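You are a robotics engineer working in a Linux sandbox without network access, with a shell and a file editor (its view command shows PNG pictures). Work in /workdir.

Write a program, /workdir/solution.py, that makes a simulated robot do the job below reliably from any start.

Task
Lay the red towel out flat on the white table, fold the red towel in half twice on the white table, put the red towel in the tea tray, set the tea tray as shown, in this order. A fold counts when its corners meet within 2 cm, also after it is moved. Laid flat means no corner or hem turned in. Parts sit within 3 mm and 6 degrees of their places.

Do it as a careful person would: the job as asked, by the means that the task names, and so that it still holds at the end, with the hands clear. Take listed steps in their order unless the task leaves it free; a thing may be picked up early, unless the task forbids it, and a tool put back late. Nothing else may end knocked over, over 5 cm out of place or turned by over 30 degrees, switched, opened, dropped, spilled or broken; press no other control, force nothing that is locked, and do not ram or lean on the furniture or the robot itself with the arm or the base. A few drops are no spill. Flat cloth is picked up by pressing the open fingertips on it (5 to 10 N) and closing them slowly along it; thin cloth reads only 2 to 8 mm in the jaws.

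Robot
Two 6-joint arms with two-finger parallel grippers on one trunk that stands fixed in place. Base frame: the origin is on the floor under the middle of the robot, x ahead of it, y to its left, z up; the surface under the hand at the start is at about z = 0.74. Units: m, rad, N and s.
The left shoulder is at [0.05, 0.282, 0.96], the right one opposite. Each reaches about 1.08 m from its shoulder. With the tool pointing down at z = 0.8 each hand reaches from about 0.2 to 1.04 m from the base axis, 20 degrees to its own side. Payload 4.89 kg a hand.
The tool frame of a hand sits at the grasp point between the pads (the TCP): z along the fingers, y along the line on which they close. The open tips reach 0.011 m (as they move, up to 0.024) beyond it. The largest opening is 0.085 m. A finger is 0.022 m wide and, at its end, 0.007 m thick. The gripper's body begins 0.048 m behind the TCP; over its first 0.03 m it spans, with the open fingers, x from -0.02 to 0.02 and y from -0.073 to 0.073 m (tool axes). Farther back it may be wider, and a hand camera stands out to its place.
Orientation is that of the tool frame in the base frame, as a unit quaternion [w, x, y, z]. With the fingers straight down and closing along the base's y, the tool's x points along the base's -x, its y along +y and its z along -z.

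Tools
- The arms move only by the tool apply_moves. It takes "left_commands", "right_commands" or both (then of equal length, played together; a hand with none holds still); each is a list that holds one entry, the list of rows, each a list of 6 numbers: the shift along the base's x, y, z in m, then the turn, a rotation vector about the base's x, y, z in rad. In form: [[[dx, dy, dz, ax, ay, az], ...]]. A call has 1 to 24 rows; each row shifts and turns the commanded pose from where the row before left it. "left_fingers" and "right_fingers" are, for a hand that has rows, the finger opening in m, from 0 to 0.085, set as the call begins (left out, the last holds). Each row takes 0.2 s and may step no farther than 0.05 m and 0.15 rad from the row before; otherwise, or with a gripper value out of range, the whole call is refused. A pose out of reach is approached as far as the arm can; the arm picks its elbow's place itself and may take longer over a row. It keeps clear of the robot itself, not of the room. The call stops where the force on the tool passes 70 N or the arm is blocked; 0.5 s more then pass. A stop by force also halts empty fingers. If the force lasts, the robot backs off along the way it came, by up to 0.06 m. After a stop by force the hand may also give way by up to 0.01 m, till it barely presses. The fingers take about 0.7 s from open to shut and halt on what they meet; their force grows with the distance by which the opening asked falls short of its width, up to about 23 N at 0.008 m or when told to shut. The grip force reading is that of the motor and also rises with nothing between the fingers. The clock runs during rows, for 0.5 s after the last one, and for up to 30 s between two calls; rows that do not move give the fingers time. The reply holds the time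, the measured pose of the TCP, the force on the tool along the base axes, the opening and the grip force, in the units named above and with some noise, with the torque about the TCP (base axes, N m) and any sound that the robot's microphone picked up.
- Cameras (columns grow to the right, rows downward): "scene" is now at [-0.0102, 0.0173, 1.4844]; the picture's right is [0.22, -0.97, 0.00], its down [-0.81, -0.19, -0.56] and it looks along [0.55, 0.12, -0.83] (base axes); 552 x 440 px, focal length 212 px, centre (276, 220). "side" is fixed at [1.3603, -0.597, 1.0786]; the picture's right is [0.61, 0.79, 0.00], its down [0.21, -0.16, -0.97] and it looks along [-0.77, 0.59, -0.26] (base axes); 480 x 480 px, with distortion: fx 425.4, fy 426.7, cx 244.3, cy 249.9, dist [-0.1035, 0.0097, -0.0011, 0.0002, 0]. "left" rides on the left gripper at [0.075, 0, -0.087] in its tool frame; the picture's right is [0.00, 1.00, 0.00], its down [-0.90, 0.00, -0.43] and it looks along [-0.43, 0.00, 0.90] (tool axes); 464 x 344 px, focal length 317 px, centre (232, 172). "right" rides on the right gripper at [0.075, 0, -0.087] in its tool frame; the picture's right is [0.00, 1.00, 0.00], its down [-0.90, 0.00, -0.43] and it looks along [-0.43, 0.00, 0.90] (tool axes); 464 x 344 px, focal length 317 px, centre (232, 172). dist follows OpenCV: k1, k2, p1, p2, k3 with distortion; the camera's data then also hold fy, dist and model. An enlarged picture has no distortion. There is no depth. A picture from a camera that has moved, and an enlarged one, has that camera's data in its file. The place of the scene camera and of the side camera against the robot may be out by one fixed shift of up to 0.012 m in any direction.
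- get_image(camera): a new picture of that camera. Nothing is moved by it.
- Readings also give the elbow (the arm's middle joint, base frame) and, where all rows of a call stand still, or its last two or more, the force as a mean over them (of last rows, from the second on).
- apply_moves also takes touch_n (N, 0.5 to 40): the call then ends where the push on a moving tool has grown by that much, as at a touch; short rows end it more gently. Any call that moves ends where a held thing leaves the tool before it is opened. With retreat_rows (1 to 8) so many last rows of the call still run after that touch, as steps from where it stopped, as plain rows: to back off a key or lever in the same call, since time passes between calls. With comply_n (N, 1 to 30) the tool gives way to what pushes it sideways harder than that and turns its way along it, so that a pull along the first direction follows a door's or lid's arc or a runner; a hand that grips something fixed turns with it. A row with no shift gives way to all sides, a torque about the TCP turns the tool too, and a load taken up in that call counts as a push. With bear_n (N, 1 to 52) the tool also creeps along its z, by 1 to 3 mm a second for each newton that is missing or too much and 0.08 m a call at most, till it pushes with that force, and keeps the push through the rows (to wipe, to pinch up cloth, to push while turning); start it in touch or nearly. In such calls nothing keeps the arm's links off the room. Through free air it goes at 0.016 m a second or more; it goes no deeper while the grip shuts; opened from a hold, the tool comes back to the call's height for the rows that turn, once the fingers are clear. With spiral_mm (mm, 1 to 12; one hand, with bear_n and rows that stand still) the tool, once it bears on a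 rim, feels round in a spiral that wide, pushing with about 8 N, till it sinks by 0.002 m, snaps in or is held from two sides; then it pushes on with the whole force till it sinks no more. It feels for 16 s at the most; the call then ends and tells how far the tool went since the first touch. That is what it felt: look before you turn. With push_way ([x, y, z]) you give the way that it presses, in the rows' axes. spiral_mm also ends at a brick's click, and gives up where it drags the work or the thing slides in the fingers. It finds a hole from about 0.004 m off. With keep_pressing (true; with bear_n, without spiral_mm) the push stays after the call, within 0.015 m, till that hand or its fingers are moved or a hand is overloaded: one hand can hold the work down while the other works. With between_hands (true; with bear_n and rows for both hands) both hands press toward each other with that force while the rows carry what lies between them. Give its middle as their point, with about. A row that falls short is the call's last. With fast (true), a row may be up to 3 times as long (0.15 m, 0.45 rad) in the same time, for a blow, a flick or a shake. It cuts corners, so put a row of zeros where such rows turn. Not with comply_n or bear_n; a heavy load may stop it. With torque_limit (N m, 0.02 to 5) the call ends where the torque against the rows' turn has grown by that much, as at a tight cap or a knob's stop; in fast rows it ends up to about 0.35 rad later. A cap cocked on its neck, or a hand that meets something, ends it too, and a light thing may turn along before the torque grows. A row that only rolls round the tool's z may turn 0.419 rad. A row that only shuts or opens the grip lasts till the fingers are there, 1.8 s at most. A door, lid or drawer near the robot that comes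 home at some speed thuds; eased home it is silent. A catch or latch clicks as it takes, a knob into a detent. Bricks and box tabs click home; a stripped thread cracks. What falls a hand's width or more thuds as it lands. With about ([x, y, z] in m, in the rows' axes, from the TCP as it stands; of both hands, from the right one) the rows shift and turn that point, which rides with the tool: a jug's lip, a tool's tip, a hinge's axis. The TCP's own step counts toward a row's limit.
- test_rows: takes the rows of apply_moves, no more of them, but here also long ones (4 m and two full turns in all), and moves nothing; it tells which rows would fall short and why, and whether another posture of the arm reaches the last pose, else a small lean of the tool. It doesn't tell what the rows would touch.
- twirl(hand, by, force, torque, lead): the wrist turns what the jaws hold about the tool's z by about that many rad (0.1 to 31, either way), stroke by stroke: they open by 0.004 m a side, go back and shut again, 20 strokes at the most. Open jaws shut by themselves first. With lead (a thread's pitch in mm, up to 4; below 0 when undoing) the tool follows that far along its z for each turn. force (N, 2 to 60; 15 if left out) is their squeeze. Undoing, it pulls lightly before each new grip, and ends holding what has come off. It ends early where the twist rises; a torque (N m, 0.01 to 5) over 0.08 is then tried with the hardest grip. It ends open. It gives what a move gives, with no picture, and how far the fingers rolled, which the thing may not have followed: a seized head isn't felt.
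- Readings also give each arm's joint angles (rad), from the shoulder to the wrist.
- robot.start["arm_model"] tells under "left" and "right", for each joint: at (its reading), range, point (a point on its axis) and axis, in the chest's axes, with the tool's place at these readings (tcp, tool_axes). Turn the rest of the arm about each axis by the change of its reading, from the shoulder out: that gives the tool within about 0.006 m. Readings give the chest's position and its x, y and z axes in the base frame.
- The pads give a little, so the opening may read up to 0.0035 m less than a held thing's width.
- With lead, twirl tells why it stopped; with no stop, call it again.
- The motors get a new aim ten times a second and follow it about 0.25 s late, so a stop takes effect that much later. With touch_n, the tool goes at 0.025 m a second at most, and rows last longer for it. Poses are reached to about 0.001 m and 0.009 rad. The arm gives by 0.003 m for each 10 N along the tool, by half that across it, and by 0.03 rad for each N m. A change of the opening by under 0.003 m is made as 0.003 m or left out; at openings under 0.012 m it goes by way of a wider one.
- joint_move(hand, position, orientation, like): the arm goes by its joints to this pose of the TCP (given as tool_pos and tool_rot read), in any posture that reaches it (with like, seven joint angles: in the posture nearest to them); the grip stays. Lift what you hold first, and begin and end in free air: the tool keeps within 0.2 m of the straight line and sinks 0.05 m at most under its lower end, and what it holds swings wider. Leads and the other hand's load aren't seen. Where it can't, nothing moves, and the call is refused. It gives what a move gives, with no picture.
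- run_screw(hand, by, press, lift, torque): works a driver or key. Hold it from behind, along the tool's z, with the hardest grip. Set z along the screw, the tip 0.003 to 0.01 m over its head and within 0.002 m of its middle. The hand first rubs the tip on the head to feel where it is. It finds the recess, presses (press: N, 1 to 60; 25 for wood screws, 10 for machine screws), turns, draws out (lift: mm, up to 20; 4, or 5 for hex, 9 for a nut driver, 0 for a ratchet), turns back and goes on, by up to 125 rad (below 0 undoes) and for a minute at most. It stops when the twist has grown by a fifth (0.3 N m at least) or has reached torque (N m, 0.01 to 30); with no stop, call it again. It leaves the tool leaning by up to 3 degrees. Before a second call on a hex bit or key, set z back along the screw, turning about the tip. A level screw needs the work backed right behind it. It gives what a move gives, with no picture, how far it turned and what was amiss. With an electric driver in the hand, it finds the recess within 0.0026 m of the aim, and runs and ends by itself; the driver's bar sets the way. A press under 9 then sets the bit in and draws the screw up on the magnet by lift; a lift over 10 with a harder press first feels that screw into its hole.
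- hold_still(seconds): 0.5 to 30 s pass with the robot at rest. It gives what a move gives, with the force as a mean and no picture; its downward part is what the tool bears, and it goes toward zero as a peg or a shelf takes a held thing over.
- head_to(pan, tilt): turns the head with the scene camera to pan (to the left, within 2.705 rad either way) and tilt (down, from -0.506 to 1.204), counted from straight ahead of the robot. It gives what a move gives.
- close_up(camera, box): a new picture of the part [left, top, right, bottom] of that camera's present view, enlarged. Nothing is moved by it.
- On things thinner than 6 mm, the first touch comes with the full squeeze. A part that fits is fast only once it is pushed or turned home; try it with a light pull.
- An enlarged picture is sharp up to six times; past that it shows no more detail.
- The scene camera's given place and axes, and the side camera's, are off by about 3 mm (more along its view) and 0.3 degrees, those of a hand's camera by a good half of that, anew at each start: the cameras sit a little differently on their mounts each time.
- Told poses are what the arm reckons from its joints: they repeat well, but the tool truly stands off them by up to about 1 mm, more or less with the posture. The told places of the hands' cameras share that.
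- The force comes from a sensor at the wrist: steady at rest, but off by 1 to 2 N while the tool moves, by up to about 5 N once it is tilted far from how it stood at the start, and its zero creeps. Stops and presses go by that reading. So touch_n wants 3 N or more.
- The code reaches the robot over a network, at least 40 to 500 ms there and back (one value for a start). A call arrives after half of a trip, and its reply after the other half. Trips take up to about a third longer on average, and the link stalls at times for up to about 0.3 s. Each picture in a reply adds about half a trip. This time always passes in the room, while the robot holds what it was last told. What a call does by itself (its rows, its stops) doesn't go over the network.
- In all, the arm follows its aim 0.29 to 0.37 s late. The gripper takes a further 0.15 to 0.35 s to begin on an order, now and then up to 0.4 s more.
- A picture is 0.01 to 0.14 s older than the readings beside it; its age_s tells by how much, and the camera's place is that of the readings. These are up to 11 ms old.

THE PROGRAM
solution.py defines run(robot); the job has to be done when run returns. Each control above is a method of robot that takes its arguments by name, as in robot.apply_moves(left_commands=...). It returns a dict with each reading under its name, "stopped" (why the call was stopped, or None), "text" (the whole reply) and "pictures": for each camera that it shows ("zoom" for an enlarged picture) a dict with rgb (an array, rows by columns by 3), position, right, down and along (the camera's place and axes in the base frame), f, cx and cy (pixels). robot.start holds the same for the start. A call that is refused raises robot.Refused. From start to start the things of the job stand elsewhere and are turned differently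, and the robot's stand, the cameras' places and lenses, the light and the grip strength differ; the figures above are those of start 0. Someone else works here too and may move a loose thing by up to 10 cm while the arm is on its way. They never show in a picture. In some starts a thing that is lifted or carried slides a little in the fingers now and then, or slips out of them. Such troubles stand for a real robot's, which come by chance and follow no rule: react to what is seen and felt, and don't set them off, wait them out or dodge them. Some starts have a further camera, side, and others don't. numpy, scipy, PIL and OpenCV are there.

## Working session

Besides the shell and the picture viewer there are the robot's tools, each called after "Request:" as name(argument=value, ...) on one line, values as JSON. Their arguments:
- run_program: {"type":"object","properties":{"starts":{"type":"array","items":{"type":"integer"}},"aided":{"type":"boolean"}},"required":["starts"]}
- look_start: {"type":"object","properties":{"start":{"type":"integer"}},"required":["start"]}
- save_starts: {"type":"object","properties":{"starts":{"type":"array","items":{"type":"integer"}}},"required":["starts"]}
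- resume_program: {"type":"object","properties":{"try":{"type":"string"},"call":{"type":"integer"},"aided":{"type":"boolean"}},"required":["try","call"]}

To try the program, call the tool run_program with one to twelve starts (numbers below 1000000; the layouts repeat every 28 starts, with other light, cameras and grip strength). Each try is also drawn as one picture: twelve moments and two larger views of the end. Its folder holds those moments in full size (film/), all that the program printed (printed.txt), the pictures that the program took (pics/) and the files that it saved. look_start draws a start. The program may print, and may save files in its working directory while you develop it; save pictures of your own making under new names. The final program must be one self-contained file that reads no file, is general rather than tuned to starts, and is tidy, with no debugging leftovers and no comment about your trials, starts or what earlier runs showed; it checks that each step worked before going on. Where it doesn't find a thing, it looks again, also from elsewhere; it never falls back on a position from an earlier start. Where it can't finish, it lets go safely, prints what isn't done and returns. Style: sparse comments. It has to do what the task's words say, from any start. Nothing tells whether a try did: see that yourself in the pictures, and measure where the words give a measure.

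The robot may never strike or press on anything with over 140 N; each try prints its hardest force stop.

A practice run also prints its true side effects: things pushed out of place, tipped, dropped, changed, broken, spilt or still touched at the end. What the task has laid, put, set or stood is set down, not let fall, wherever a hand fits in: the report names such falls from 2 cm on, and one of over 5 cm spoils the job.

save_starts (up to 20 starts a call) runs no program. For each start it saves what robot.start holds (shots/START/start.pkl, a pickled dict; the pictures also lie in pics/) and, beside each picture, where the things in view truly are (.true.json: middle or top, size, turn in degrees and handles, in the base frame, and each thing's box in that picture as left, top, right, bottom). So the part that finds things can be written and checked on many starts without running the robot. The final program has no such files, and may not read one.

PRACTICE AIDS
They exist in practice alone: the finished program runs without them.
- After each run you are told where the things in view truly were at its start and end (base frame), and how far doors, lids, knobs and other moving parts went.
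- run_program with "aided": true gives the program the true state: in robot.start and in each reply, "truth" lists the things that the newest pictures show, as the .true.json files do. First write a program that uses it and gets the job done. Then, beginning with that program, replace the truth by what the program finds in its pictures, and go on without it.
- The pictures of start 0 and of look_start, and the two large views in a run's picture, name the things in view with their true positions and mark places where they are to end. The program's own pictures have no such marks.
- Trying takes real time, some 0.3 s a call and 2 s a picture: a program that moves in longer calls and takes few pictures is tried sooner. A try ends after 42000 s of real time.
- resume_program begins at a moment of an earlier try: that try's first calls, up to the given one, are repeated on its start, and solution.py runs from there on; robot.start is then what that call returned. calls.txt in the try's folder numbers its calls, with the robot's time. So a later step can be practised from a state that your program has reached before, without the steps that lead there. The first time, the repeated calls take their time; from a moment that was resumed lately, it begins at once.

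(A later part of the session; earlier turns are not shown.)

Request:
run_program(starts=[238,239,240,241,242,243,244,245,246,247,248,249], aided=true)

```text
start 238: the program ran to its end; ended at 613 s after 312 calls; force stops 0; side effects: none; picture: runs/113_start238/film.png
truly, at the start (base frame, m): red towel middle [0.93, -0.049, 0.768], its own corners [[0.955, -0.044, 0.741], [1.036, -0.049, 0.741], [0.87, -0.022, 0.755], [0.772, -0.105, 0.743]], 17% lying open; white table top [0.87, 0.085, 0.74], turned 0.0 degrees; tea tray top [0.395, -0.138, 0.744], turned 0.0 degrees; glass holder middle [0.264, 0.096, 0.755], turned 17.0 degrees; gold-rimmed tea glass middle [0.468, 0.099, 0.78], turned 77.0 degrees; glass holder middle [0.34, 0.101, 0.755], turned -13.0 degrees; gold-rimmed tea glass middle [0.351, 0.189, 0.78], turned 18.0 degrees; glass holder middle [0.538, 0.182, 0.755], turned -140.0 degrees; gold-rimmed tea glass middle [0.44, 0.192, 0.78], turned 0.0 degrees; sugar shaker middle [0.272, 0.189, 0.772], turned 78.0 degrees; tea tray leaflet middle [0.44, 0.344, 0.873], turned 0.0 degrees; upholstery button middle [0.52, 0.5, 0.806], turned 90.0 degrees; tea tray middle [0.395, -0.095, 0.752], turned 0.0 degrees; upholstery button middle [0.52, 0.545, 0.806], turned 90.0 degrees; button press ram middle [0.36, 0.55, 0.896], slid to 0.0 (shut 0.0, open 0.042); fixings tray middle [0.66, 0.57, 0.82], turned 90.0 degrees
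truly, at the end (base frame, m): red towel middle [0.406, -0.135, 0.748], its own corners [[0.305, -0.055, 0.745], [0.299, -0.063, 0.745], [0.295, -0.065, 0.746], [0.292, -0.066, 0.756]], 27% lying open; white table top [0.87, 0.085, 0.74], turned 0.0 degrees; tea tray top [0.395, -0.138, 0.744], turned 0.0 degrees; glass holder middle [0.29, 0.006, 0.759], turned -23.0 degrees; gold-rimmed tea glass middle [0.29, 0.006, 0.789], turned 77.0 degrees; glass holder middle [0.354, 0.006, 0.759], turned -53.0 degrees; gold-rimmed tea glass middle [0.354, 0.006, 0.789], turned 17.0 degrees; glass holder middle [0.42, 0.005, 0.759], turned -140.0 degrees; gold-rimmed tea glass middle [0.42, 0.006, 0.789], turned 0.0 degrees; sugar shaker middle [0.492, 0.005, 0.776], turned 67.0 degrees; tea tray middle [0.395, -0.095, 0.752], turned 0.0 degrees; tea tray leaflet middle [0.44, 0.344, 0.873], turned 0.0 degrees
truly, parts that move: button press ram slides from 0 (shut) to 42 (open) mm: 0 at the start, 0 to 0 on the way, 0 at the end; button press lever turns from 0 (shut) to 80 (open) degrees: -0 at the start, -0 to -0 on the way, -0 at the end
Done.

start 239: the program ran to its end; ended at 598 s after 288 calls; force stops 0; side effects: none; picture: runs/113_start239/film.png
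truly, at the start (base frame, m): red towel middle [0.93, -0.049, 0.768], its own corners [[0.955, -0.044, 0.741], [1.036, -0.049, 0.741], [0.87, -0.022, 0.755], [0.772, -0.105, 0.743]], 17% lying open; white table top [0.87, 0.085, 0.74], turned 0.0 degrees; tea tray top [0.395, -0.138, 0.744], turned 0.0 degrees; glass holder middle [0.244, 0.095, 0.755], turned 1.0 degrees; gold-rimmed tea glass middle [0.28, 0.195, 0.78], turned -160.0 degrees; glass holder middle [0.362, 0.095, 0.755], turned -7.0 degrees; gold-rimmed tea glass middle [0.37, 0.183, 0.78], turned -26.0 degrees; glass holder middle [0.439, 0.097, 0.755], turned -12.0 degrees; gold-rimmed tea glass middle [0.492, 0.19, 0.78], turned 51.0 degrees; sugar shaker middle [0.514, 0.102, 0.772], turned -5.0 degrees; tea tray leaflet middle [0.44, 0.344, 0.873], turned 0.0 degrees; upholstery button middle [0.52, 0.5, 0.806], turned 90.0 degrees; hex nut middle [0.64, 0.543, 0.809], turned 90.0 degrees; upholstery button middle [0.52, 0.545, 0.806], turned 90.0 degrees; button press lever middle [0.375, 0.582, 1.125], turned to -0.0 degrees (shut 0.0, open 80.0); button press ram middle [0.36, 0.55, 0.896], slid to 0.0 (shut 0.0, open 0.042)
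truly, at the end (base frame, m): red towel middle [0.395, -0.13, 0.747], its own corners [[0.286, -0.058, 0.746], [0.287, -0.063, 0.745], [0.286, -0.053, 0.75], [0.283, -0.053, 0.748]], 26% lying open; white table top [0.87, 0.085, 0.74], turned 0.0 degrees; tea tray top [0.391, -0.137, 0.744], turned -1.0 degrees; glass holder middle [0.288, 0.008, 0.759], turned -12.0 degrees; gold-rimmed tea glass middle [0.353, 0.008, 0.789], turned -173.0 degrees; glass holder middle [0.353, 0.008, 0.759], turned -47.0 degrees; gold-rimmed tea glass middle [0.289, 0.008, 0.789], turned -28.0 degrees; glass holder middle [0.418, 0.006, 0.759], turned -14.0 degrees; gold-rimmed tea glass middle [0.419, 0.006, 0.789], turned 50.0 degrees; sugar shaker middle [0.491, 0.006, 0.776], turned -10.0 degrees; tea tray middle [0.391, -0.094, 0.752], turned -1.0 degrees; tea tray leaflet middle [0.44, 0.344, 0.873], turned 0.0 degrees
truly, parts that move: button press lever turns from 0 (shut) to 80 (open) degrees: -0 at the start, -0 to -0 on the way, -0 at the end; button press ram slides from 0 (shut) to 42 (open) mm: 0 at the start, 0 to 0 on the way, 0 at the end
Done.

start 240: the program ran to its end; ended at 1027 s after 460 calls; force stops 0; side effects: none; picture: runs/113_start240/film.png
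truly, at the start (base frame, m): red towel middle [0.93, -0.049, 0.768], its own corners [[0.955, -0.044, 0.741], [1.036, -0.049, 0.741], [0.87, -0.022, 0.755], [0.772, -0.105, 0.743]], 17% lying open; white table top [0.87, 0.085, 0.74], turned 0.0 degrees; tea tray top [0.395, -0.138, 0.744], turned 0.0 degrees; glass holder middle [0.347, 0.111, 0.755], turned -88.0 degrees; gold-rimmed tea glass middle [0.256, 0.119, 0.78], turned 77.0 degrees; glass holder middle [0.444, 0.107, 0.755], turned 107.0 degrees; gold-rimmed tea glass middle [0.365, 0.206, 0.78], turned -4.0 degrees; glass holder middle [0.552, 0.2, 0.755], turned 160.0 degrees; gold-rimmed tea glass middle [0.446, 0.199, 0.78], turned -6.0 degrees; sugar shaker middle [0.528, 0.112, 0.772], turned -17.0 degrees; tea tray middle [0.395, -0.095, 0.752], turned 0.0 degrees; tea tray leaflet middle [0.44, 0.344, 0.873], turned 0.0 degrees; button press lever middle [0.375, 0.582, 1.125], turned to -0.0 degrees (shut 0.0, open 80.0); upholstery button middle [0.52, 0.545, 0.806], turned 90.0 degrees; fixings tray middle [0.66, 0.57, 0.82], turned 90.0 degrees; button press ram middle [0.36, 0.55, 0.896], slid to 0.0 (shut 0.0, open 0.042)
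truly, at the end (base frame, m): red towel middle [0.404, -0.138, 0.747], its own corners [[0.299, -0.058, 0.745], [0.295, -0.066, 0.747], [0.292, -0.071, 0.748], [0.292, -0.069, 0.749]], 27% lying open; white table top [0.87, 0.085, 0.74], turned 0.0 degrees; tea tray top [0.395, -0.138, 0.744], turned 0.0 degrees; glass holder middle [0.291, 0.005, 0.759], turned -128.0 degrees; gold-rimmed tea glass middle [0.7, -0.229, 0.78], turned -168.0 degrees; glass holder middle [0.354, 0.005, 0.759], turned 66.0 degrees; gold-rimmed tea glass middle [0.291, 0.005, 0.789], turned -4.0 degrees; glass holder middle [0.42, 0.005, 0.759], turned 131.0 degrees; gold-rimmed tea glass middle [0.512, 0.155, 0.762], turned 109.0 degrees; sugar shaker middle [0.528, 0.112, 0.772], turned -17.0 degrees; tea tray leaflet middle [0.44, 0.344, 0.873], turned 0.0 degrees; tea tray middle [0.395, -0.095, 0.752], turned 0.0 degrees; button press ram middle [0.36, 0.55, 0.896], slid to 0.0 (shut 0.0, open 0.042); upholstery button middle [0.52, 0.545, 0.806], turned 90.0 degrees
truly, parts that move: button press lever turns from 0 (shut) to 80 (open) degrees: -0 at the start, -0 to -0 on the way, -0 at the end; button press ram slides from 0 (shut) to 42 (open) mm: 0 at the start, 0 to 0 on the way, 0 at the end
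Trying again: stopped in row 5 (right hand): the held thing left the tool; the commanded pose is now the measured one
Trying again: stopped in row 5 (right hand): the held thing left the tool; the commanded pose is now the measured one
Trying again: the fingers met something at the fallen glass
Trying again: the fingers met something at the fallen glass
Trying again: the fingers met something at the fallen glass
Trying again: the fingers met something at the fallen glass
Trying again: the fingers met something at the fallen glass
Trying again: the fingers met something at the fallen glass
Stopped: these are not in place: tea glass, tea glass, sugar shaker
Not done: set the tray

start 241: the program ran to its end; ended at 697 s after 306 calls; force stops 0; side effects: none; picture: runs/113_start241/film.png
truly, at the start (base frame, m): red towel middle [0.93, -0.099, 0.768], its own corners [[0.955, -0.094, 0.741], [1.036, -0.099, 0.741], [0.87, -0.072, 0.755], [0.772, -0.155, 0.743]], 17% lying open; white table top [0.87, 0.035, 0.74], turned 0.0 degrees; tea tray top [0.395, -0.188, 0.744], turned 0.0 degrees; glass holder middle [0.256, 0.053, 0.755], turned -4.0 degrees; gold-rimmed tea glass middle [0.28, 0.132, 0.78], turned -14.0 degrees; glass holder middle [0.343, 0.052, 0.755], turned -3.0 degrees; gold-rimmed tea glass middle [0.395, 0.134, 0.78], turned -36.0 degrees; glass holder middle [0.503, 0.129, 0.755], turned -72.0 degrees; gold-rimmed tea glass middle [0.591, 0.137, 0.78], turned 113.0 degrees; sugar shaker middle [0.468, 0.046, 0.772], turned -7.0 degrees; tea tray leaflet middle [0.436, 0.303, 0.873], turned -1.0 degrees; upholstery button middle [0.52, 0.45, 0.806], turned 90.0 degrees; fixings tray middle [0.66, 0.52, 0.82], turned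 90.0 degrees; upholstery button middle [0.52, 0.495, 0.806], turned 90.0 degrees; hex nut middle [0.641, 0.532, 0.809], turned 91.0 degrees; tea tray middle [0.395, -0.145, 0.752], turned 0.0 degrees
truly, at the end (base frame, m): red towel middle [0.402, -0.183, 0.748], its own corners [[0.298, -0.102, 0.745], [0.292, -0.108, 0.747], [0.292, -0.108, 0.749], [0.291, -0.112, 0.751]], 28% lying open; white table top [0.87, 0.035, 0.74], turned 0.0 degrees; tea tray top [0.395, -0.188, 0.744], turned 0.0 degrees; glass holder middle [0.289, -0.045, 0.759], turned -39.0 degrees; gold-rimmed tea glass middle [0.289, -0.044, 0.789], turned -29.0 degrees; glass holder middle [0.355, -0.044, 0.759], turned -9.0 degrees; gold-rimmed tea glass middle [0.355, -0.044, 0.789], turned -36.0 degrees; glass holder middle [0.42, -0.044, 0.759], turned -95.0 degrees; gold-rimmed tea glass middle [0.421, -0.044, 0.789], turned 111.0 degrees; sugar shaker middle [0.494, -0.045, 0.776], turned -12.0 degrees; tea tray middle [0.395, -0.145, 0.752], turned 0.0 degrees; tea tray leaflet middle [0.436, 0.303, 0.873], turned -1.0 degrees
Done.

start 242: the program ran to its end; ended at 682 s after 304 calls; force stops 0; side effects: none; picture: runs/113_start242/film.png
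truly, at the start (base frame, m): red towel middle [0.93, -0.049, 0.768], its own corners [[0.955, -0.044, 0.741], [1.036, -0.049, 0.741], [0.87, -0.022, 0.755], [0.772, -0.105, 0.743]], 17% lying open; white table top [0.87, 0.085, 0.74], turned 0.0 degrees; tea tray top [0.395, -0.138, 0.744], turned 0.0 degrees; glass holder middle [0.252, 0.124, 0.755], turned 74.0 degrees; gold-rimmed tea glass middle [0.269, 0.2, 0.78], turned 6.0 degrees; glass holder middle [0.35, 0.123, 0.755], turned 100.0 degrees; gold-rimmed tea glass middle [0.444, 0.203, 0.78], turned -96.0 degrees; glass holder middle [0.429, 0.112, 0.755], turned -79.0 degrees; gold-rimmed tea glass middle [0.518, 0.192, 0.78], turned 86.0 degrees; sugar shaker middle [0.518, 0.107, 0.772], turned 83.0 degrees; tea tray middle [0.395, -0.095, 0.752], turned 0.0 degrees; tea tray leaflet middle [0.44, 0.344, 0.873], turned 0.0 degrees; upholstery button middle [0.52, 0.5, 0.806], turned 90.0 degrees; fixings tray middle [0.66, 0.57, 0.82], turned 90.0 degrees; upholstery button middle [0.52, 0.59, 0.806], turned 90.0 degrees
truly, at the end (base frame, m): red towel middle [0.404, -0.127, 0.748], its own corners [[0.301, -0.05, 0.745], [0.297, -0.049, 0.746], [0.294, -0.052, 0.748], [0.292, -0.058, 0.751]], 26% lying open; white table top [0.87, 0.085, 0.74], turned 0.0 degrees; tea tray top [0.395, -0.138, 0.744], turned 0.0 degrees; glass holder middle [0.29, 0.007, 0.759], turned 33.0 degrees; gold-rimmed tea glass middle [0.29, 0.007, 0.789], turned -6.0 degrees; glass holder middle [0.421, 0.005, 0.759], turned 101.0 degrees; gold-rimmed tea glass middle [0.354, 0.006, 0.789], turned -97.0 degrees; glass holder middle [0.355, 0.006, 0.759], turned -113.0 degrees; gold-rimmed tea glass middle [0.42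, 0.005, 0.789], turned 86.0 degrees; sugar shaker middle [0.493, 0.006, 0.776], turned 82.0 degrees; tea tray middle [0.395, -0.095, 0.752], turned 0.0 degrees; tea tray leaflet middle [0.44, 0.344, 0.873], turned 0.0 degrees
truly, parts that move: button press lever turns from 0 (shut) to 80 (open) degrees: -0 at the start, -0 to -0 on the way, -0 at the end
Done.

start 243: the program ran to its end; ended at 561 s after 287 calls; force stops 0; side effects: none; picture: runs/113_start243/film.png
truly, at the start (base frame, m): red towel middle [0.93, -0.049, 0.768], its own corners [[0.955, -0.044, 0.741], [1.036, -0.049, 0.741], [0.87, -0.022, 0.755], [0.772, -0.105, 0.743]], 17% lying open; white table top [0.87, 0.085, 0.74], turned 0.0 degrees; tea tray top [0.395, -0.138, 0.744], turned 0.0 degrees; glass holder middle [0.247, 0.101, 0.755], turned 1.0 degrees; gold-rimmed tea glass middle [0.284, 0.184, 0.78], turned -70.0 degrees; glass holder middle [0.314, 0.096, 0.755], turned -7.0 degrees; gold-rimmed tea glass middle [0.433, 0.187, 0.78], turned -9.0 degrees; glass holder middle [0.462, 0.102, 0.755], turned -99.0 degrees; gold-rimmed tea glass middle [0.53, 0.188, 0.78], turned -102.0 degrees; sugar shaker middle [0.55, 0.112, 0.772], turned -7.0 degrees; tea tray leaflet middle [0.445, 0.334, 0.873], turned 1.0 degrees; fixings tray middle [0.66, 0.57, 0.82], turned 90.0 degrees; upholstery button middle [0.52, 0.545, 0.806], turned 90.0 degrees; tea tray middle [0.395, -0.095, 0.752], turned 0.0 degrees; upholstery button middle [0.52, 0.59, 0.806], turned 90.0 degrees; button press lever middle [0.375, 0.582, 1.125], turned to -0.0 degrees (shut 0.0, open 80.0)
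truly, at the end (base frame, m): red towel middle [0.401, -0.133, 0.747], its own corners [[0.295, -0.06, 0.746], [0.298, -0.058, 0.745], [0.296, -0.049, 0.747], [0.294, -0.05, 0.745]], 27% lying open; white table top [0.87, 0.085, 0.74], turned 0.0 degrees; tea tray top [0.395, -0.138, 0.744], turned 0.0 degrees; glass holder middle [0.421, 0.006, 0.759], turned -18.0 degrees; gold-rimmed tea glass middle [0.291, 0.007, 0.789], turned -82.0 degrees; glass holder middle [0.29, 0.006, 0.759], turned 16.0 degrees; gold-rimmed tea glass middle [0.357, 0.006, 0.789], turned -8.0 degrees; glass holder middle [0.356, 0.006, 0.759], turned -71.0 degrees; gold-rimmed tea glass middle [0.422, 0.005, 0.789], turned -79.0 degrees; sugar shaker middle [0.493, 0.006, 0.776], turned -7.0 degrees; tea tray middle [0.395, -0.095, 0.752], turned 0.0 degrees; tea tray leaflet middle [0.445, 0.334, 0.873], turned 1.0 degrees
truly, parts that move: button press lever turns from 0 (shut) to 80 (open) degrees: -0 at the start, -0 to -0 on the way, -0 at the end
Done.

start 244: the program ran to its end; ended at 962 s after 469 calls; force stops 0; side effects: none; picture: runs/113_start244/film.png
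truly, at the start (base frame, m): red towel middle [0.93, -0.049, 0.768], its own corners [[0.955, -0.044, 0.741], [1.036, -0.049, 0.741], [0.87, -0.022, 0.755], [0.772, -0.105, 0.743]], 17% lying open; white table top [0.87, 0.085, 0.74], turned 0.0 degrees; tea tray top [0.395, -0.138, 0.744], turned 0.0 degrees; glass holder middle [0.277, 0.106, 0.755], turned 5.0 degrees; gold-rimmed tea glass middle [0.259, 0.198, 0.78], turned -126.0 degrees; glass holder middle [0.37, 0.105, 0.755], turned 93.0 degrees; gold-rimmed tea glass middle [0.344, 0.179, 0.78], turned -11.0 degrees; glass holder middle [0.437, 0.116, 0.755], turned -3.0 degrees; gold-rimmed tea glass middle [0.479, 0.203, 0.78], turned 4.0 degrees; sugar shaker middle [0.534, 0.133, 0.772], turned 1.0 degrees; tea tray leaflet middle [0.44, 0.344, 0.873], turned 0.0 degrees; hex nut middle [0.64, 0.543, 0.809], turned 90.0 degrees; upholstery button middle [0.52, 0.5, 0.806], turned 90.0 degrees; hex nut middle [0.686, 0.545, 0.809], turned 92.0 degrees; fixings tray middle [0.66, 0.57, 0.82], turned 90.0 degrees; hex nut middle [0.685, 0.58, 0.809], turned 92.0 degrees
truly, at the end (base frame, m): red towel middle [0.399, -0.129, 0.748], its own corners [[0.295, -0.049, 0.745], [0.289, -0.055, 0.748], [0.286, -0.057, 0.749], [0.289, -0.059, 0.751]], 26% lying open; white table top [0.87, 0.085, 0.74], turned 0.0 degrees; tea tray top [0.395, -0.138, 0.744], turned 0.0 degrees; glass holder middle [0.289, 0.005, 0.759], turned -47.0 degrees; gold-rimmed tea glass middle [0.356, 0.005, 0.789], turned -139.0 degrees; glass holder middle [0.356, 0.005, 0.759], turned 122.0 degrees; gold-rimmed tea glass middle [0.288, 0.005, 0.789], turned -11.0 degrees; glass holder middle [0.421, 0.006, 0.759], turned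 -15.0 degrees; gold-rimmed tea glass middle [0.421, 0.007, 0.789], turned 3.0 degrees; sugar shaker middle [0.494, 0.004, 0.776], turned 1.0 degrees; tea tray middle [0.395, -0.095, 0.752], turned 0.0 degrees; tea tray leaflet middle [0.44, 0.344, 0.873], turned 0.0 degrees
truly, parts that move: button press lever turns from 0 (shut) to 80 (open) degrees: -0 at the start, -0 to -0 on the way, -0 at the end; button press ram slides from 0 (shut) to 42 (open) mm: 0 at the start, 0 to 0 on the way, 0 at the end
Done.

start 245: the program ran to its end; ended at 954 s after 392 calls; force stops 0; side effects: none; picture: runs/113_start245/film.png
truly, at the start (base frame, m): red towel middle [0.93, -0.049, 0.768], its own corners [[0.955, -0.044, 0.741], [1.036, -0.049, 0.741], [0.87, -0.022, 0.755], [0.772, -0.105, 0.743]], 17% lying open; white table top [0.87, 0.085, 0.74], turned 0.0 degrees; tea tray top [0.395, -0.138, 0.744], turned 0.0 degrees; glass holder middle [0.256, 0.102, 0.755], turned 150.0 degrees; gold-rimmed tea glass middle [0.294, 0.191, 0.78], turned -2.0 degrees; glass holder middle [0.354, 0.097, 0.755], turned -174.0 degrees; gold-rimmed tea glass middle [0.366, 0.175, 0.78], turned 15.0 degrees; glass holder middle [0.433, 0.098, 0.755], turned 5.0 degrees; gold-rimmed tea glass middle [0.451, 0.185, 0.78], turned 31.0 degrees; sugar shaker middle [0.54, 0.175, 0.772], turned 125.0 degrees; hex nut middle [0.642, 0.51, 0.809], turned 89.0 degrees; hex nut middle [0.686, 0.508, 0.809], turned 93.0 degrees; tea tray leaflet middle [0.45, 0.332, 0.873], turned 0.0 degrees; hex nut middle [0.64, 0.543, 0.809], turned 90.0 degrees; upholstery button middle [0.52, 0.5, 0.806], turned 90.0 degrees; hex nut middle [0.686, 0.545, 0.809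], turned 92.0 degrees
truly, at the end (base frame, m): red towel middle [0.392, -0.133, 0.748], its own corners [[0.289, -0.058, 0.746], [0.292, -0.056, 0.745], [0.285, -0.057, 0.75], [0.297, -0.07, 0.748]], 27% lying open; white table top [0.87, 0.085, 0.74], turned 0.0 degrees; tea tray top [0.392, -0.138, 0.744], turned -1.0 degrees; glass holder middle [0.421, 0.005, 0.759], turned 133.0 degrees; gold-rimmed tea glass middle [0.422, 0.005, 0.789], turned -14.0 degrees; glass holder middle [0.289, 0.006, 0.759], turned 144.0 degrees; gold-rimmed tea glass middle [0.289, 0.006, 0.789], turned 11.0 degrees; glass holder middle [0.355, 0.007, 0.759], turned -77.0 degrees; gold-rimmed tea glass middle [0.356, 0.007, 0.789], turned 30.0 degrees; sugar shaker middle [0.492, 0.003, 0.776], turned 124.0 degrees; tea tray middle [0.393, -0.095, 0.752], turned -1.0 degrees; tea tray leaflet middle [0.45, 0.332, 0.873], turned 0.0 degrees
truly, parts that move: button press lever turns from 0 (shut) to 80 (open) degrees: -0 at the start, -0 to -0 on the way, -0 at the end; button press ram slides from 0 (shut) to 42 (open) mm: 0 at the start, 0 to 0 on the way, 0 at the end
Done.

start 246: the program ran to its end; ended at 707 s after 359 calls; force stops 0; side effects: none; picture: runs/113_start246/film.png
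truly, at the start (base frame, m): red towel middle [0.93, -0.049, 0.768], its own corners [[0.955, -0.044, 0.741], [1.036, -0.049, 0.741], [0.87, -0.022, 0.755], [0.772, -0.105, 0.743]], 17% lying open; white table top [0.87, 0.085, 0.74], turned 0.0 degrees; tea tray top [0.395, -0.138, 0.744], turned 0.0 degrees; glass holder middle [0.264, 0.103, 0.755], turned -176.0 degrees; gold-rimmed tea glass middle [0.271, 0.193, 0.78], turned 71.0 degrees; glass holder middle [0.343, 0.104, 0.755], turned -116.0 degrees; gold-rimmed tea glass middle [0.366, 0.184, 0.78], turned 11.0 degrees; glass holder middle [0.437, 0.134, 0.755], turned 6.0 degrees; gold-rimmed tea glass middle [0.51, 0.191, 0.78], turned -180.0 degrees; sugar shaker middle [0.537, 0.097, 0.772], turned 6.0 degrees; hex nut middle [0.686, 0.508, 0.809], turned 93.0 degrees; hex nut middle [0.686, 0.545, 0.809], turned 92.0 degrees; tea tray middle [0.395, -0.095, 0.752], turned 0.0 degrees; fixings tray middle [0.66, 0.57, 0.82], turned 90.0 degrees; hex nut middle [0.641, 0.582, 0.809], turned 91.0 degrees; tea tray leaflet middle [0.44, 0.344, 0.873], turned 0.0 degrees
truly, at the end (base frame, m): red towel middle [0.403, -0.131, 0.748], its own corners [[0.302, -0.046, 0.745], [0.297, -0.056, 0.746], [0.292, -0.056, 0.747], [0.292, -0.065, 0.75]], 27% lying open; white table top [0.87, 0.085, 0.74], turned 0.0 degrees; tea tray top [0.395, -0.138, 0.744], turned 0.0 degrees; glass holder middle [0.289, 0.006, 0.759], turned 143.0 degrees; gold-rimmed tea glass middle [0.355, 0.005, 0.789], turned 59.0 degrees; glass holder middle [0.355, 0.005, 0.759], turned -166.0 degrees; gold-rimmed tea glass middle [0.29, 0.006, 0.789], turned 11.0 degrees; glass holder middle [0.42, 0.006, 0.759], turned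 7.0 degrees; gold-rimmed tea glass middle [0.421, 0.007, 0.789], turned 180.0 degrees; sugar shaker middle [0.492, 0.004, 0.776], turned 6.0 degrees; tea tray middle [0.395, -0.095, 0.752], turned 0.0 degrees; tea tray leaflet middle [0.44, 0.344, 0.873], turned 0.0 degrees
truly, parts that move: button press lever turns from 0 (shut) to 80 (open) degrees: -0 at the start, -0 to -0 on the way, -0 at the end
Trying again: the glass holder is not where it was
Done.

start 247: the program ran to its end; ended at 558 s after 287 calls; force stops 0; side effects: none; picture: runs/113_start247/film.png
truly, at the start (base frame, m): red towel middle [0.93, -0.049, 0.768], its own corners [[0.955, -0.044, 0.741], [1.036, -0.049, 0.741], [0.87, -0.022, 0.755], [0.772, -0.105, 0.743]], 17% lying open; white table top [0.87, 0.085, 0.74], turned 0.0 degrees; tea tray top [0.395, -0.138, 0.744], turned 0.0 degrees; glass holder middle [0.268, 0.097, 0.755], turned -76.0 degrees; gold-rimmed tea glass middle [0.28, 0.192, 0.78], turned 0.0 degrees; glass holder middle [0.353, 0.094, 0.755], turned 0.0 degrees; gold-rimmed tea glass middle [0.354, 0.182, 0.78], turned 2.0 degrees; glass holder middle [0.448, 0.11, 0.755], turned -128.0 degrees; gold-rimmed tea glass middle [0.452, 0.189, 0.78], turned -6.0 degrees; sugar shaker middle [0.533, 0.149, 0.772], turned 74.0 degrees; tea tray leaflet middle [0.448, 0.332, 0.873], turned 0.0 degrees; tea tray middle [0.395, -0.095, 0.752], turned 0.0 degrees; upholstery button middle [0.52, 0.5, 0.806], turned 90.0 degrees; upholstery button middle [0.52, 0.545, 0.806], turned 90.0 degrees; fixings tray middle [0.66, 0.57, 0.82], turned 90.0 degrees; button press ram middle [0.36, 0.55, 0.896], slid to 0.0 (shut 0.0, open 0.042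)
truly, at the end (base frame, m): red towel middle [0.399, -0.135, 0.747], its own corners [[0.297, -0.064, 0.747], [0.295, -0.061, 0.745], [0.292, -0.052, 0.747], [0.289, -0.051, 0.745]], 27% lying open; white table top [0.87, 0.085, 0.74], turned 0.0 degrees; tea tray top [0.395, -0.138, 0.744], turned 0.0 degrees; glass holder middle [0.29, 0.005, 0.759], turned -111.0 degrees; gold-rimmed tea glass middle [0.356, 0.006, 0.789], turned -12.0 degrees; glass holder middle [0.356, 0.006, 0.759], turned -45.0 degrees; gold-rimmed tea glass middle [0.29, 0.005, 0.789], turned 2.0 degrees; glass holder middle [0.422, 0.005, 0.759], turned -172.0 degrees; gold-rimmed tea glass middle [0.422, 0.005, 0.789], turned -6.0 degrees; sugar shaker middle [0.493, 0.006, 0.776], turned 74.0 degrees; tea tray middle [0.395, -0.095, 0.752], turned 0.0 degrees; tea tray leaflet middle [0.448, 0.332, 0.873], turned 0.0 degrees
truly, parts that move: button press ram slides from 0 (shut) to 42 (open) mm: 0 at the start, 0 to 0 on the way, 0 at the end; button press lever turns from 0 (shut) to 80 (open) degrees: -0 at the start, -0 to -0 on the way, -0 at the end
Done.

start 248: the program ran to its end; ended at 676 s after 338 calls; force stops 0; side effects: none; picture: runs/113_start248/film.png
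truly, at the start (base frame, m): red towel middle [0.93, -0.099, 0.768], its own corners [[0.955, -0.094, 0.741], [1.036, -0.099, 0.741], [0.87, -0.072, 0.755], [0.772, -0.155, 0.743]], 17% lying open; white table top [0.87, 0.035, 0.74], turned 0.0 degrees; tea tray top [0.395, -0.188, 0.744], turned 0.0 degrees; glass holder middle [0.246, 0.048, 0.755], turned 168.0 degrees; gold-rimmed tea glass middle [0.258, 0.149, 0.78], turned -8.0 degrees; glass holder middle [0.326, 0.051, 0.755], turned -159.0 degrees; gold-rimmed tea glass middle [0.361, 0.149, 0.78], turned -14.0 degrees; glass holder middle [0.435, 0.058, 0.755], turned 34.0 degrees; gold-rimmed tea glass middle [0.445, 0.144, 0.78], turned -1.0 degrees; sugar shaker middle [0.528, 0.13, 0.772], turned 70.0 degrees; tea tray leaflet middle [0.44, 0.299, 0.873], turned -1.0 degrees; button press ram middle [0.36, 0.5, 0.896], slid to 0.0 (shut 0.0, open 0.042); upholstery button middle [0.52, 0.495, 0.806], turned 90.0 degrees; tea tray middle [0.395, -0.145, 0.752], turned 0.0 degrees; button press lever middle [0.375, 0.532, 1.125], turned to -0.0 degrees (shut 0.0, open 80.0); upholstery button middle [0.52, 0.54, 0.806], turned 90.0 degrees
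truly, at the end (base frame, m): red towel middle [0.403, -0.186, 0.748], its own corners [[0.298, -0.105, 0.745], [0.294, -0.113, 0.749], [0.292, -0.113, 0.752], [0.292, -0.121, 0.756]], 26% lying open; white table top [0.87, 0.035, 0.74], turned 0.0 degrees; tea tray top [0.395, -0.188, 0.744], turned 0.0 degrees; glass holder middle [0.291, -0.044, 0.759], turned 139.0 degrees; gold-rimmed tea glass middle [0.292, -0.044, 0.789], turned -19.0 degrees; glass holder middle [0.356, -0.044, 0.759], turned -170.0 degrees; gold-rimmed tea glass middle [0.356, -0.044, 0.789], turned -13.0 degrees; glass holder middle [0.421, -0.046, 0.759], turned -5.0 degrees; gold-rimmed tea glass middle [0.421, -0.046, 0.789], turned 13.0 degrees; sugar shaker middle [0.493, -0.046, 0.776], turned 70.0 degrees; tea tray middle [0.395, -0.145, 0.752], turned 0.0 degrees; tea tray leaflet middle [0.44, 0.299, 0.873], turned -1.0 degrees
truly, parts that move: button press ram slides from 0 (shut) to 42 (open) mm: 0 at the start, 0 to 0 on the way, 0 at the end; button press lever turns from 0 (shut) to 80 (open) degrees: -0 at the start, -0 to -0 on the way, -0 at the end
Trying again: the tea glass is not where it was
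Done.

start 249: the program ran to its end; ended at 1068 s after 574 calls; force stops 0; side effects: none; picture: runs/113_start249/film.png
truly, at the start (base frame, m): red towel middle [0.93, -0.049, 0.768], its own corners [[0.955, -0.044, 0.741], [1.036, -0.049, 0.741], [0.87, -0.022, 0.755], [0.772, -0.105, 0.743]], 17% lying open; white table top [0.87, 0.085, 0.74], turned 0.0 degrees; tea tray top [0.395, -0.138, 0.744], turned 0.0 degrees; glass holder middle [0.276, 0.1, 0.755], turned -98.0 degrees; gold-rimmed tea glass middle [0.275, 0.182, 0.78], turned 151.0 degrees; glass holder middle [0.375, 0.094, 0.755], turned 5.0 degrees; gold-rimmed tea glass middle [0.369, 0.188, 0.78], turned -82.0 degrees; glass holder middle [0.492, 0.096, 0.755], turned -11.0 degrees; gold-rimmed tea glass middle [0.456, 0.189, 0.78], turned 13.0 degrees; sugar shaker middle [0.539, 0.18, 0.772], turned -68.0 degrees; tea tray leaflet middle [0.468, 0.341, 0.873], turned 0.0 degrees; tea tray middle [0.395, -0.095, 0.752], turned 0.0 degrees; upholstery button middle [0.52, 0.5, 0.806], turned 90.0 degrees; button press ram middle [0.36, 0.55, 0.896], slid to 0.0 (shut 0.0, open 0.042); upholstery button middle [0.52, 0.545, 0.806], turned 90.0 degrees; button press lever middle [0.375, 0.582, 1.125], turned to -0.0 degrees (shut 0.0, open 80.0)
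truly, at the end (base frame, m): red towel middle [0.401, -0.127, 0.748], its own corners [[0.3, -0.051, 0.746], [0.303, -0.044, 0.745], [0.295, -0.044, 0.748], [0.294, -0.044, 0.746]], 26% lying open; white table top [0.87, 0.085, 0.74], turned 0.0 degrees; tea tray top [0.395, -0.138, 0.744], turned 0.0 degrees; glass holder middle [0.289, 0.006, 0.759], turned -150.0 degrees; gold-rimmed tea glass middle [0.275, 0.182, 0.78], turned 151.0 degrees; glass holder middle [0.356, 0.005, 0.759], turned -43.0 degrees; gold-rimmed tea glass middle [0.369, 0.188, 0.78], turned -82.0 degrees; glass holder middle [0.454, 0.123, 0.764], turned 53.0 degrees; gold-rimmed tea glass middle [0.456, 0.189, 0.78], turned 13.0 degrees; sugar shaker middle [0.539, 0.18, 0.772], turned -68.0 degrees
truly, parts that move: button press ram slides from 0 (shut) to 42 (open) mm: 0 at the start, 0 to 0 on the way, 0 at the end; button press lever turns from 0 (shut) to 80 (open) degrees: -0 at the start, -0 to -0 on the way, -0 at the end
Trying again: stopped in row 5 (right hand): the held thing left the tool; the commanded pose is now the measured one
Trying again: no glass holder is in sight
Trying again: no glass holder is in sight
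Trying again: no glass holder is in sight
Trying again: no glass holder is in sight
Trying again: no glass holder is in sight
Trying again: no glass holder is in sight
Trying again: no glass holder is in sight
Stopped: these are not in place: glass holder, tea glass, tea glass, tea glass, sugar shaker
Not done: set the tray
```

```bash
cd /workdir && python3 dev/mi.py '113*' && grep -n "TEA\|pin \|down\|stop\|pick\|fallen\|stand\|!" runs/113_start240/log.txt | cut -c1-200 | tail -70
```

```text
238 OPEN b444~19:20/27 d500~25:20/20 s530 F s399 =84 (c22/1 b) O s374 =84 (d a) N s414 =101 (d c6/12 b a) FOLD1=13 FOLD2=13 IN=20 c312 t613
239 OPEN b449~25:16/23 d512~15:16/16 s530 F s412 =94 (c10/1 b) N s416 =105 (c d a b) FOLD1=8 FOLD2=8 IN=11 c288 t597
240 OPEN b455~27:20/24 d484~46:20/16 s514 F s404 =86 (c46/1 b) O s411 =84 (d a) N s408 =100 (d c b a2/9) FOLD1=8 FOLD2=7 IN=15 DROP DROP c460 t1026
241 OPEN b438~28:21/23 d506~16:21/21 s530 F s409 =92 (c15/1 b8/1) O s415 =93 (d a) N s423 =102 (d c b a) FOLD1=3 FOLD2=10 IN=13 c306 t696
242 OPEN b444~21:16/27 d520~5:16/12 s531 F s419 =99 (c13/1 b) O s415 =91 (d a) N s412 =101 (d c b a) FOLD1=4 FOLD2=11 IN=13 c304 t681
243 OPEN b442~27:20/24 d517~6:15/15 s530 F s420 =96 (c9/1 b11/1) N s415 =107 (c d a b) FOLD1=3 FOLD2=4 IN=11 c287 t561
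244 OPEN b426~15:347/20 d465~66:347/20 a457~24:17/20 c504~30:17/17 s531 F s404 =97 (d24/1 a5/11) O s408 =84 (c b) N s416 =103 (c d11/15 a b) B1 =103 (c d4/16 a b) O s415 =88 (d a2/10) N s415 =98 (d c10/1 b10/1 a) O s423 =90 (c b) N s424 =103 (c d1/11 a b13/1) B3 =103 (c d2/11 a b12/1) O s408 =87 (d a4/12) N s415 =101 (d c b5/12 a) FOLD1=18 FOLD2=14 IN=13 c469 t961
245 OPEN b463~19:25/15 c377~28:21/21 a526~7:15/21 s532 a509~22:21/21 c506~13:21/21 s531 O s416 =89 (d17/1 a) O s412 =92 (c b15/1) O s414 =90 (d14/1 a) O s410 =89 (c b) N s410 =107 (c d13/13 a b) B1 =105 (c d2/18 a b) FOLD1=22 FOLD2=21 IN=18 c392 t953
246 OPEN b468~25:25/15 d432~9:25/19 b532~17:19/15 s532 F DROP s431 =94 (c b41/1) O s423 =82 (d a8/1) N s416 =102 (d c b a) FOLD1=11 FOLD2=15 IN=22 c359 t706
247 OPEN b434~36:21/24 d500~20:21/21 s530 F s418 =89 (c b8/1) N s422 =103 (c d a b) FOLD1=10 FOLD2=11 IN=15 c287 t557
248 OPEN b456~14:16/20 c372~18:16/20 a511~19:20/16 s531 F DROP s395 =83 (d a8/2) N s424 =103 (d c b13/1 a) B2 =102 (d c b a) FOLD1=4 FOLD2=18 IN=20 c338 t676
249 OPEN b465~14:21/16 d519~18:21/16 s531 F DROP s430 =92 (c b) N s422 =106 (c d a b) FOLD1=6 FOLD2=8 IN=9 DROP c574 t1067
52:[1778 c187 t462] pin glass holder (0.3465,0.1118) moved 3.4 yaw 0.5 sc 0.85 err(-0.5,0.8) z0.740 t0
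54:[1786 c192 t472] < pick [0.346, 0.112] w 0.0852 0.0480 
55:[1796 c195 t480] down True lack -0.5 off [0.5, 0.3] F [0.1, 0.1, 0.0] w 0.048 g 26.8
56:[1801 c199 t486] pin glass holder (0.2875,0.0064) moved 2.1 yaw 0.0 sc 0.95 err(-1.5,0.4) z0.744 t0
57:[1804 c201 t488] pin glass holder (0.2882,0.0055) moved 1.1 yaw 0.2 sc 0.93 err(-0.8,-0.5) z0.744 t0
59:[1812 c206 t498] < pick [0.288, 0.005] w 0.0852 0.0476 
60:[1821 c209 t505] down True lack 0.1 off [0.3, -0.1] F [-0.6, 0.2, 0.3] w 0.0476 g 26.3
61:[1826 c213 t510] pin glass holder (0.2895,0.0052) moved 0.1 yaw 0.0 sc 0.95 err(-1.5,0.2) z0.744 t0
62:[1828 c215 t513] pin ring (0.3546,0.0048) moved 2.8 yaw 0.0 sc 0.96 
63:[1831 c217 t516] pin glass holder (0.4432,0.1068) moved 2.4 yaw 0.7 sc 0.83 err(-0.8,-0.2) z0.740 t0
65:[1840 c222 t526] < pick [0.443, 0.107] w 0.0852 0.0476 
66:[1850 c225 t534] down True lack -0.3 off [-0.1, -0.3] F [0.0, -0.6, 0.8] w 0.0476 g 27.2
67:[1855 c229 t540] pin glass holder (0.3529,0.0051) moved 1.7 yaw 0.0 sc 0.95 err(-1.1,0.1) z0.744 t0
68:[1858 c231 t542] pin ring (0.4198,0.0043) moved 3.1 yaw 0.0 sc 0.96 
69:[1860 c233 t545] pin glass holder (0.5518,0.1992) moved 2.5 yaw 0.5 sc 0.84 err(-0.2,-0.8) z0.740 t0
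71:[1869 c238 t556] < pick [0.552, 0.199] w 0.0852 0.0472 
72:[1881 c241 t564] down True lack 0.0 off [0.0, 0.3] F [-0.3, -0.7, 0.2] w 0.0472 g 26.9
73:[1886 c245 t570] pin glass holder (0.4189,0.0045) moved 0.9 yaw 0.0 sc 0.94 err(-1.1,-0.5) z0.744 t0
74:[1888 c247 t573] pin glass holder (0.2898,0.0047) moved 2.8 yaw 0.0 sc 0.95 err(-1.2,-0.3) z0.744 t0
75:[1891 c249 t575] pin tea glass (0.2555,0.1181) moved 2.7 yaw 0.2 sc 0.83 err(-0.5,-0.9) z0.740 t0
77:[1897 c253 t583] < pick [0.256, 0.118] w 0.0852 0.0484 
78:[1899 c254 t585]    stop: stopped in row 5 (right hand): the held thing left the tool; the commanded pose is now the measured one
79:[1899 c254 t585] ! bring stopped in row 5 (right hand): the held thing left the tool; the commanded pose is now the measured one
80:[1923 c269 t606] TEA tray [0.397, -0.095] 0.000 ggshhh [0.82, 0.82, 0.79, 0.94, 0.93, 0.93] tray 0.44 [[0.275, 0.2], 1.858]
82:[1923 c269 t606] > stand_up
83:[1923 c269 t606] > take_fallen [0.275, 0.2] 1.858
84:[1942 c277 t630] < take_fallen False w 0.0852 0.0396 
85:[1959 c281 t642] down False lack 0.1 off [0.2, -0.2] F [-0.4, -0.3, 0.7] w 0.0396 g 26.7
86:[1962 c283 t645] > take_fallen [0.7, -0.117] 3.142
87:[1978 c291 t664] < take_fallen True w 0.0852 0.0392 
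88:[2004 c298 t687] pin glass holder (0.2898,0.0049) moved 2.3 yaw 0.0 sc 0.95 err(-1.2,-0.1) z0.744 t0
89:[2007 c300 t690] pin tea glass (0.3637,0.2052) moved 3.3 yaw -0.0 sc 0.79 err(-1.3,-0.8) z0.740 t0
91:[2013 c304 t697] < pick [0.364, 0.205] w 0.0852 0.0480 
92:[2025 c307 t707] down True lack -0.5 off [-0.1, 0.1] F [-0.5, -0.1, 1.1] w 0.048 g 27.0
93:[2030 c311 t712] pin tea glass (0.2896,0.0043) moved 0.6 yaw 0.0 sc 0.78 err(-1.4,-0.7) z0.749 t0
94:[2032 c313 t715] pin glass holder (0.3537,0.0048) moved 3.3 yaw 0.0 sc 0.91 err(-0.3,-0.2) z0.744 t0
95:[2035 c315 t718] pin tea glass (0.4455,0.1981) moved 3.4 yaw -0.0 sc 0.81 err(-0.5,-0.9) z0.740 t0
97:[2041 c319 t725] < pick [0.446, 0.198] w 0.0852 0.0480 
98:[2043 c320 t727]    stop: stopped in row 5 (right hand): the held thing left the tool; the commanded pose is now the measured one
99:[2043 c320 t727] ! bring stopped in row 5 (right hand): the held thing left the tool; the commanded pose is now the measured one
100:[2066 c335 t748] TEA tray [0.397, -0.094] 0.000 gshh [0.83, 0.76, 0.94, 0.93] tray 0.42 [[0.518, 0.156], 0.2584]
102:[2066 c335 t748] > stand_up
103:[2066 c335 t748] > take_fallen [0.518, 0.156] 0.2584
104:[2083 c342 t771] ! take_fallen the fingers met something at the fallen glass
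105:[2083 c342 t771] ! stand_up the fingers met something at the fallen glass
106:[2111 c358 t798] TEA tray [0.397, -0.094] 0.000 gshh [0.84, 0.76, 0.94, 0.93] tray 0.41 [[0.518, 0.156], 0.2584]
108:[2111 c358 t798] > stand_up
109:[2111 c358 t798] > take_fallen [0.518, 0.156] 0.2584
110:[2129 c365 t821] ! take_fallen the fingers met something at the fallen glass
111:[2129 c365 t821] ! stand_up the fingers met something at the fallen glass
112:[2157 c381 t848] TEA tray [0.397, -0.094] 0.000 gshh [0.82, 0.76, 0.93, 0.93] tray 0.43 [[0.518, 0.156], 0.2584]
114:[2157 c381 t848] > stand_up
115:[2157 c381 t848] > take_fallen [0.518, 0.156] 0.2584
116:[2174 c388 t871] ! take_fallen the fingers met something at the fallen glass
117:[2174 c388 t871] ! stand_up the fingers met something at the fallen glass
118:[2201 c404 t898] TEA tray [0.397, -0.095] 0.000 gshh [0.83, 0.75, 0.94, 0.93] tray 0.43 [[0.518, 0.156], 0.2584]
120:[2201 c404 t898] > stand_up
121:[2201 c404 t898] > take_fallen [0.518, 0.156] 0.2584
122:[2219 c411 t921] ! take_fallen the fingers met something at the fallen glass
123:[2219 c411 t921] ! stand_up the fingers met something at the fallen glass
124:[2247 c427 t948] TEA tray [0.397, -0.094] 0.000 gshh [0.82, 0.76, 0.93, 0.93] tray 0.42 [[0.518, 0.156], 0.2584]
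126:[2247 c427 t948] > stand_up
127:[2247 c427 t948] > take_fallen [0.518, 0.156] 0.2584
128:[2265 c434 t971] ! take_fallen the fingers met something at the fallen glass
129:[2265 c434 t971] ! stand_up the fingers met something at the fallen glass
130:[2292 c450 t998] TEA tray [0.397, -0.095] 0.000 gshh [0.84, 0.76, 0.94, 0.93] tray 0.42 [[0.518, 0.156], 0.2584]
132:[2292 c450 t998] > stand_up
133:[2292 c450 t998] > take_fallen [0.518, 0.156] 0.2584
134:[2309 c457 t1021] ! take_fallen the fingers met something at the fallen glass
135:[2309 c457 t1021] ! stand_up the fingers met something at the fallen glass
```

```bash
cd /workdir && grep -n "TEA\|pin \|down\|stop\|pick\|fallen\|stand\|!" runs/113_start249/log.txt | cut -c1-200 | tail -40; cat runs/113_start249/printed.txt | tail -20; ls runs/113_start249 | head -80
```

```text
55:[1612 c197 t461] < pick [0.375, 0.095] w 0.0851 0.0467 
56:[1623 c200 t469] down True lack 0.2 off [0.5, -0.0] F [0.6, -0.4, 0.6] w 0.0467 g 32.5
57:[1628 c204 t474] pin glass holder (0.3530,0.0064) moved 2.3 yaw 0.0 sc 0.94 err(-1.0,1.4) z0.744 t0
58:[1631 c206 t476] pin glass holder (0.3536,0.0060) moved 1.6 yaw -0.0 sc 0.93 err(-0.4,1.0) z0.744 t0
60:[1640 c211 t486] < pick [0.354, 0.006] w 0.0851 0.0467 
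61:[1648 c214 t492] down True lack 0.3 off [0.3, 0.0] F [0.1, -0.1, 1.1] w 0.0467 g 33.3
62:[1654 c218 t497] pin glass holder (0.3548,0.0060) moved 0.5 yaw 0.0 sc 0.94 err(-1.2,1.0) z0.744 t0
63:[1656 c220 t499] pin ring (0.4206,0.0049) moved 5.1 yaw 0.0 sc 0.96 
64:[1660 c222 t503] pin glass holder (0.4924,0.0957) moved 2.8 yaw 1.0 sc 0.79 err(0.4,-0.3) z0.740 t0
66:[1668 c227 t513] < pick [0.492, 0.096] w 0.0851 0.0476 
67:[1670 c228 t515]    stop: stopped in row 5 (right hand): the held thing left the tool; the commanded pose is now the measured one
68:[1670 c228 t515] ! bring stopped in row 5 (right hand): the held thing left the tool; the commanded pose is now the measured one
69:[1695 c243 t536] TEA tray [0.394, -0.091] 0.000 gggshh [0.85, 0.85, 0.84, 0.81, 0.93, 0.93] tray 0.53 None
71:[1724 c260 t563] TEA tray [0.394, -0.092] -0.010 gggshh [0.83, 0.82, 0.79, 0.79, 0.92, 0.91] tray 0.56 None
73:[1753 c277 t589] TEA tray [0.394, -0.092] -0.010 gggshh [0.84, 0.84, 0.83, 0.8, 0.93, 0.91] tray 0.59 None
75:[1753 c277 t589] ! bring no glass holder is in sight
76:[1778 c292 t614] TEA tray [0.393, -0.091] 0.000 gggshh [0.85, 0.85, 0.84, 0.81, 0.93, 0.92] tray 0.50 None
78:[1807 c309 t640] TEA tray [0.393, -0.092] 0.000 gggshh [0.83, 0.82, 0.8, 0.79, 0.92, 0.91] tray 0.57 None
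80:[1836 c326 t667] TEA tray [0.394, -0.092] -0.010 gggshh [0.84, 0.84, 0.83, 0.79, 0.93, 0.9] tray 0.58 None
82:[1836 c326 t667] ! bring no glass holder is in sight
83:[1862 c341 t692] TEA tray [0.393, -0.091] 0.000 gggshh [0.86, 0.85, 0.84, 0.81, 0.93, 0.92] tray 0.52 None
85:[1892 c358 t719] TEA tray [0.393, -0.092] -0.010 gggshh [0.84, 0.82, 0.82, 0.78, 0.92, 0.9] tray 0.57 None
87:[1921 c375 t746] TEA tray [0.394, -0.092] -0.010 gggshh [0.85, 0.84, 0.83, 0.79, 0.92, 0.91] tray 0.57 None
89:[1921 c375 t746] ! bring no glass holder is in sight
90:[1946 c390 t771] TEA tray [0.394, -0.091] 0.000 gggshh [0.85, 0.84, 0.84, 0.81, 0.93, 0.93] tray 0.53 None
92:[1974 c407 t797] TEA tray [0.393, -0.092] -0.020 gggshh [0.84, 0.82, 0.79, 0.79, 0.92, 0.91] tray 0.54 None
94:[2004 c424 t824] TEA tray [0.394, -0.092] -0.010 gggshh [0.85, 0.84, 0.82, 0.78, 0.93, 0.91] tray 0.59 None
96:[2004 c424 t824] ! bring no glass holder is in sight
97:[2029 c439 t848] TEA tray [0.393, -0.091] 0.000 gggshh [0.86, 0.85, 0.82, 0.81, 0.94, 0.93] tray 0.50 None
99:[2058 c456 t875] TEA tray [0.393, -0.092] -0.010 gggshh [0.84, 0.81, 0.8, 0.78, 0.91, 0.91] tray 0.54 None
101:[2086 c473 t902] TEA tray [0.394, -0.092] -0.010 gggshh [0.84, 0.84, 0.84, 0.77, 0.93, 0.9] tray 0.60 None
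103:[2086 c473 t902] ! bring no glass holder is in sight
104:[2111 c488 t926] TEA tray [0.394, -0.091] 0.000 gggshh [0.85, 0.84, 0.84, 0.8, 0.94, 0.92] tray 0.53 None
106:[2140 c505 t953] TEA tray [0.393, -0.092] -0.010 gggshh [0.83, 0.82, 0.8, 0.78, 0.92, 0.92] tray 0.55 None
108:[2168 c522 t979] TEA tray [0.394, -0.092] -0.010 gggshh [0.84, 0.82, 0.82, 0.79, 0.93, 0.91] tray 0.58 None
110:[2168 c522 t979] ! bring no glass holder is in sight
111:[2193 c537 t1004] TEA tray [0.393, -0.091] 0.000 gggshh [0.85, 0.85, 0.84, 0.8, 0.94, 0.93] tray 0.52 None
113:[2221 c554 t1030] TEA tray [0.394, -0.092] -0.010 gggshh [0.83, 0.81, 0.81, 0.77, 0.92, 0.91] tray 0.56 None
115:[2250 c571 t1057] TEA tray [0.394, -0.092] -0.010 gggshh [0.84, 0.83, 0.83, 0.78, 0.93, 0.91] tray 0.59 None
117:[2250 c571 t1057] ! bring no glass holder is in sight
Trying again: stopped in row 5 (right hand): the held thing left the tool; the commanded pose is now the measured one
Trying again: no glass holder is in sight
Trying again: no glass holder is in sight
Trying again: no glass holder is in sight
Trying again: no glass holder is in sight
Trying again: no glass holder is in sight
Trying again: no glass holder is in sight
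Trying again: no glass holder is in sight
Stopped: these are not in place: glass holder, tea glass, tea glass, tea glass, sugar shaker
Not done: set the tray
calls.txt
film
film.png
log.txt
o_001_1.png
o_002_1.png
o_003_2.png
o_004_1.png
o_005_2.png
o_006_2.png
o_007_1.png
o_008_3.png
o_009_4.png
o_010_4.png
o_011_1.png
o_012_3.png
o_013_1.png
o_014_3.png
o_015_1.png
o_016_1.png
o_017_1.png
o_018_1.png
o_019_1.png
o_020_1.png
pics
printed.txt
solution.py
```

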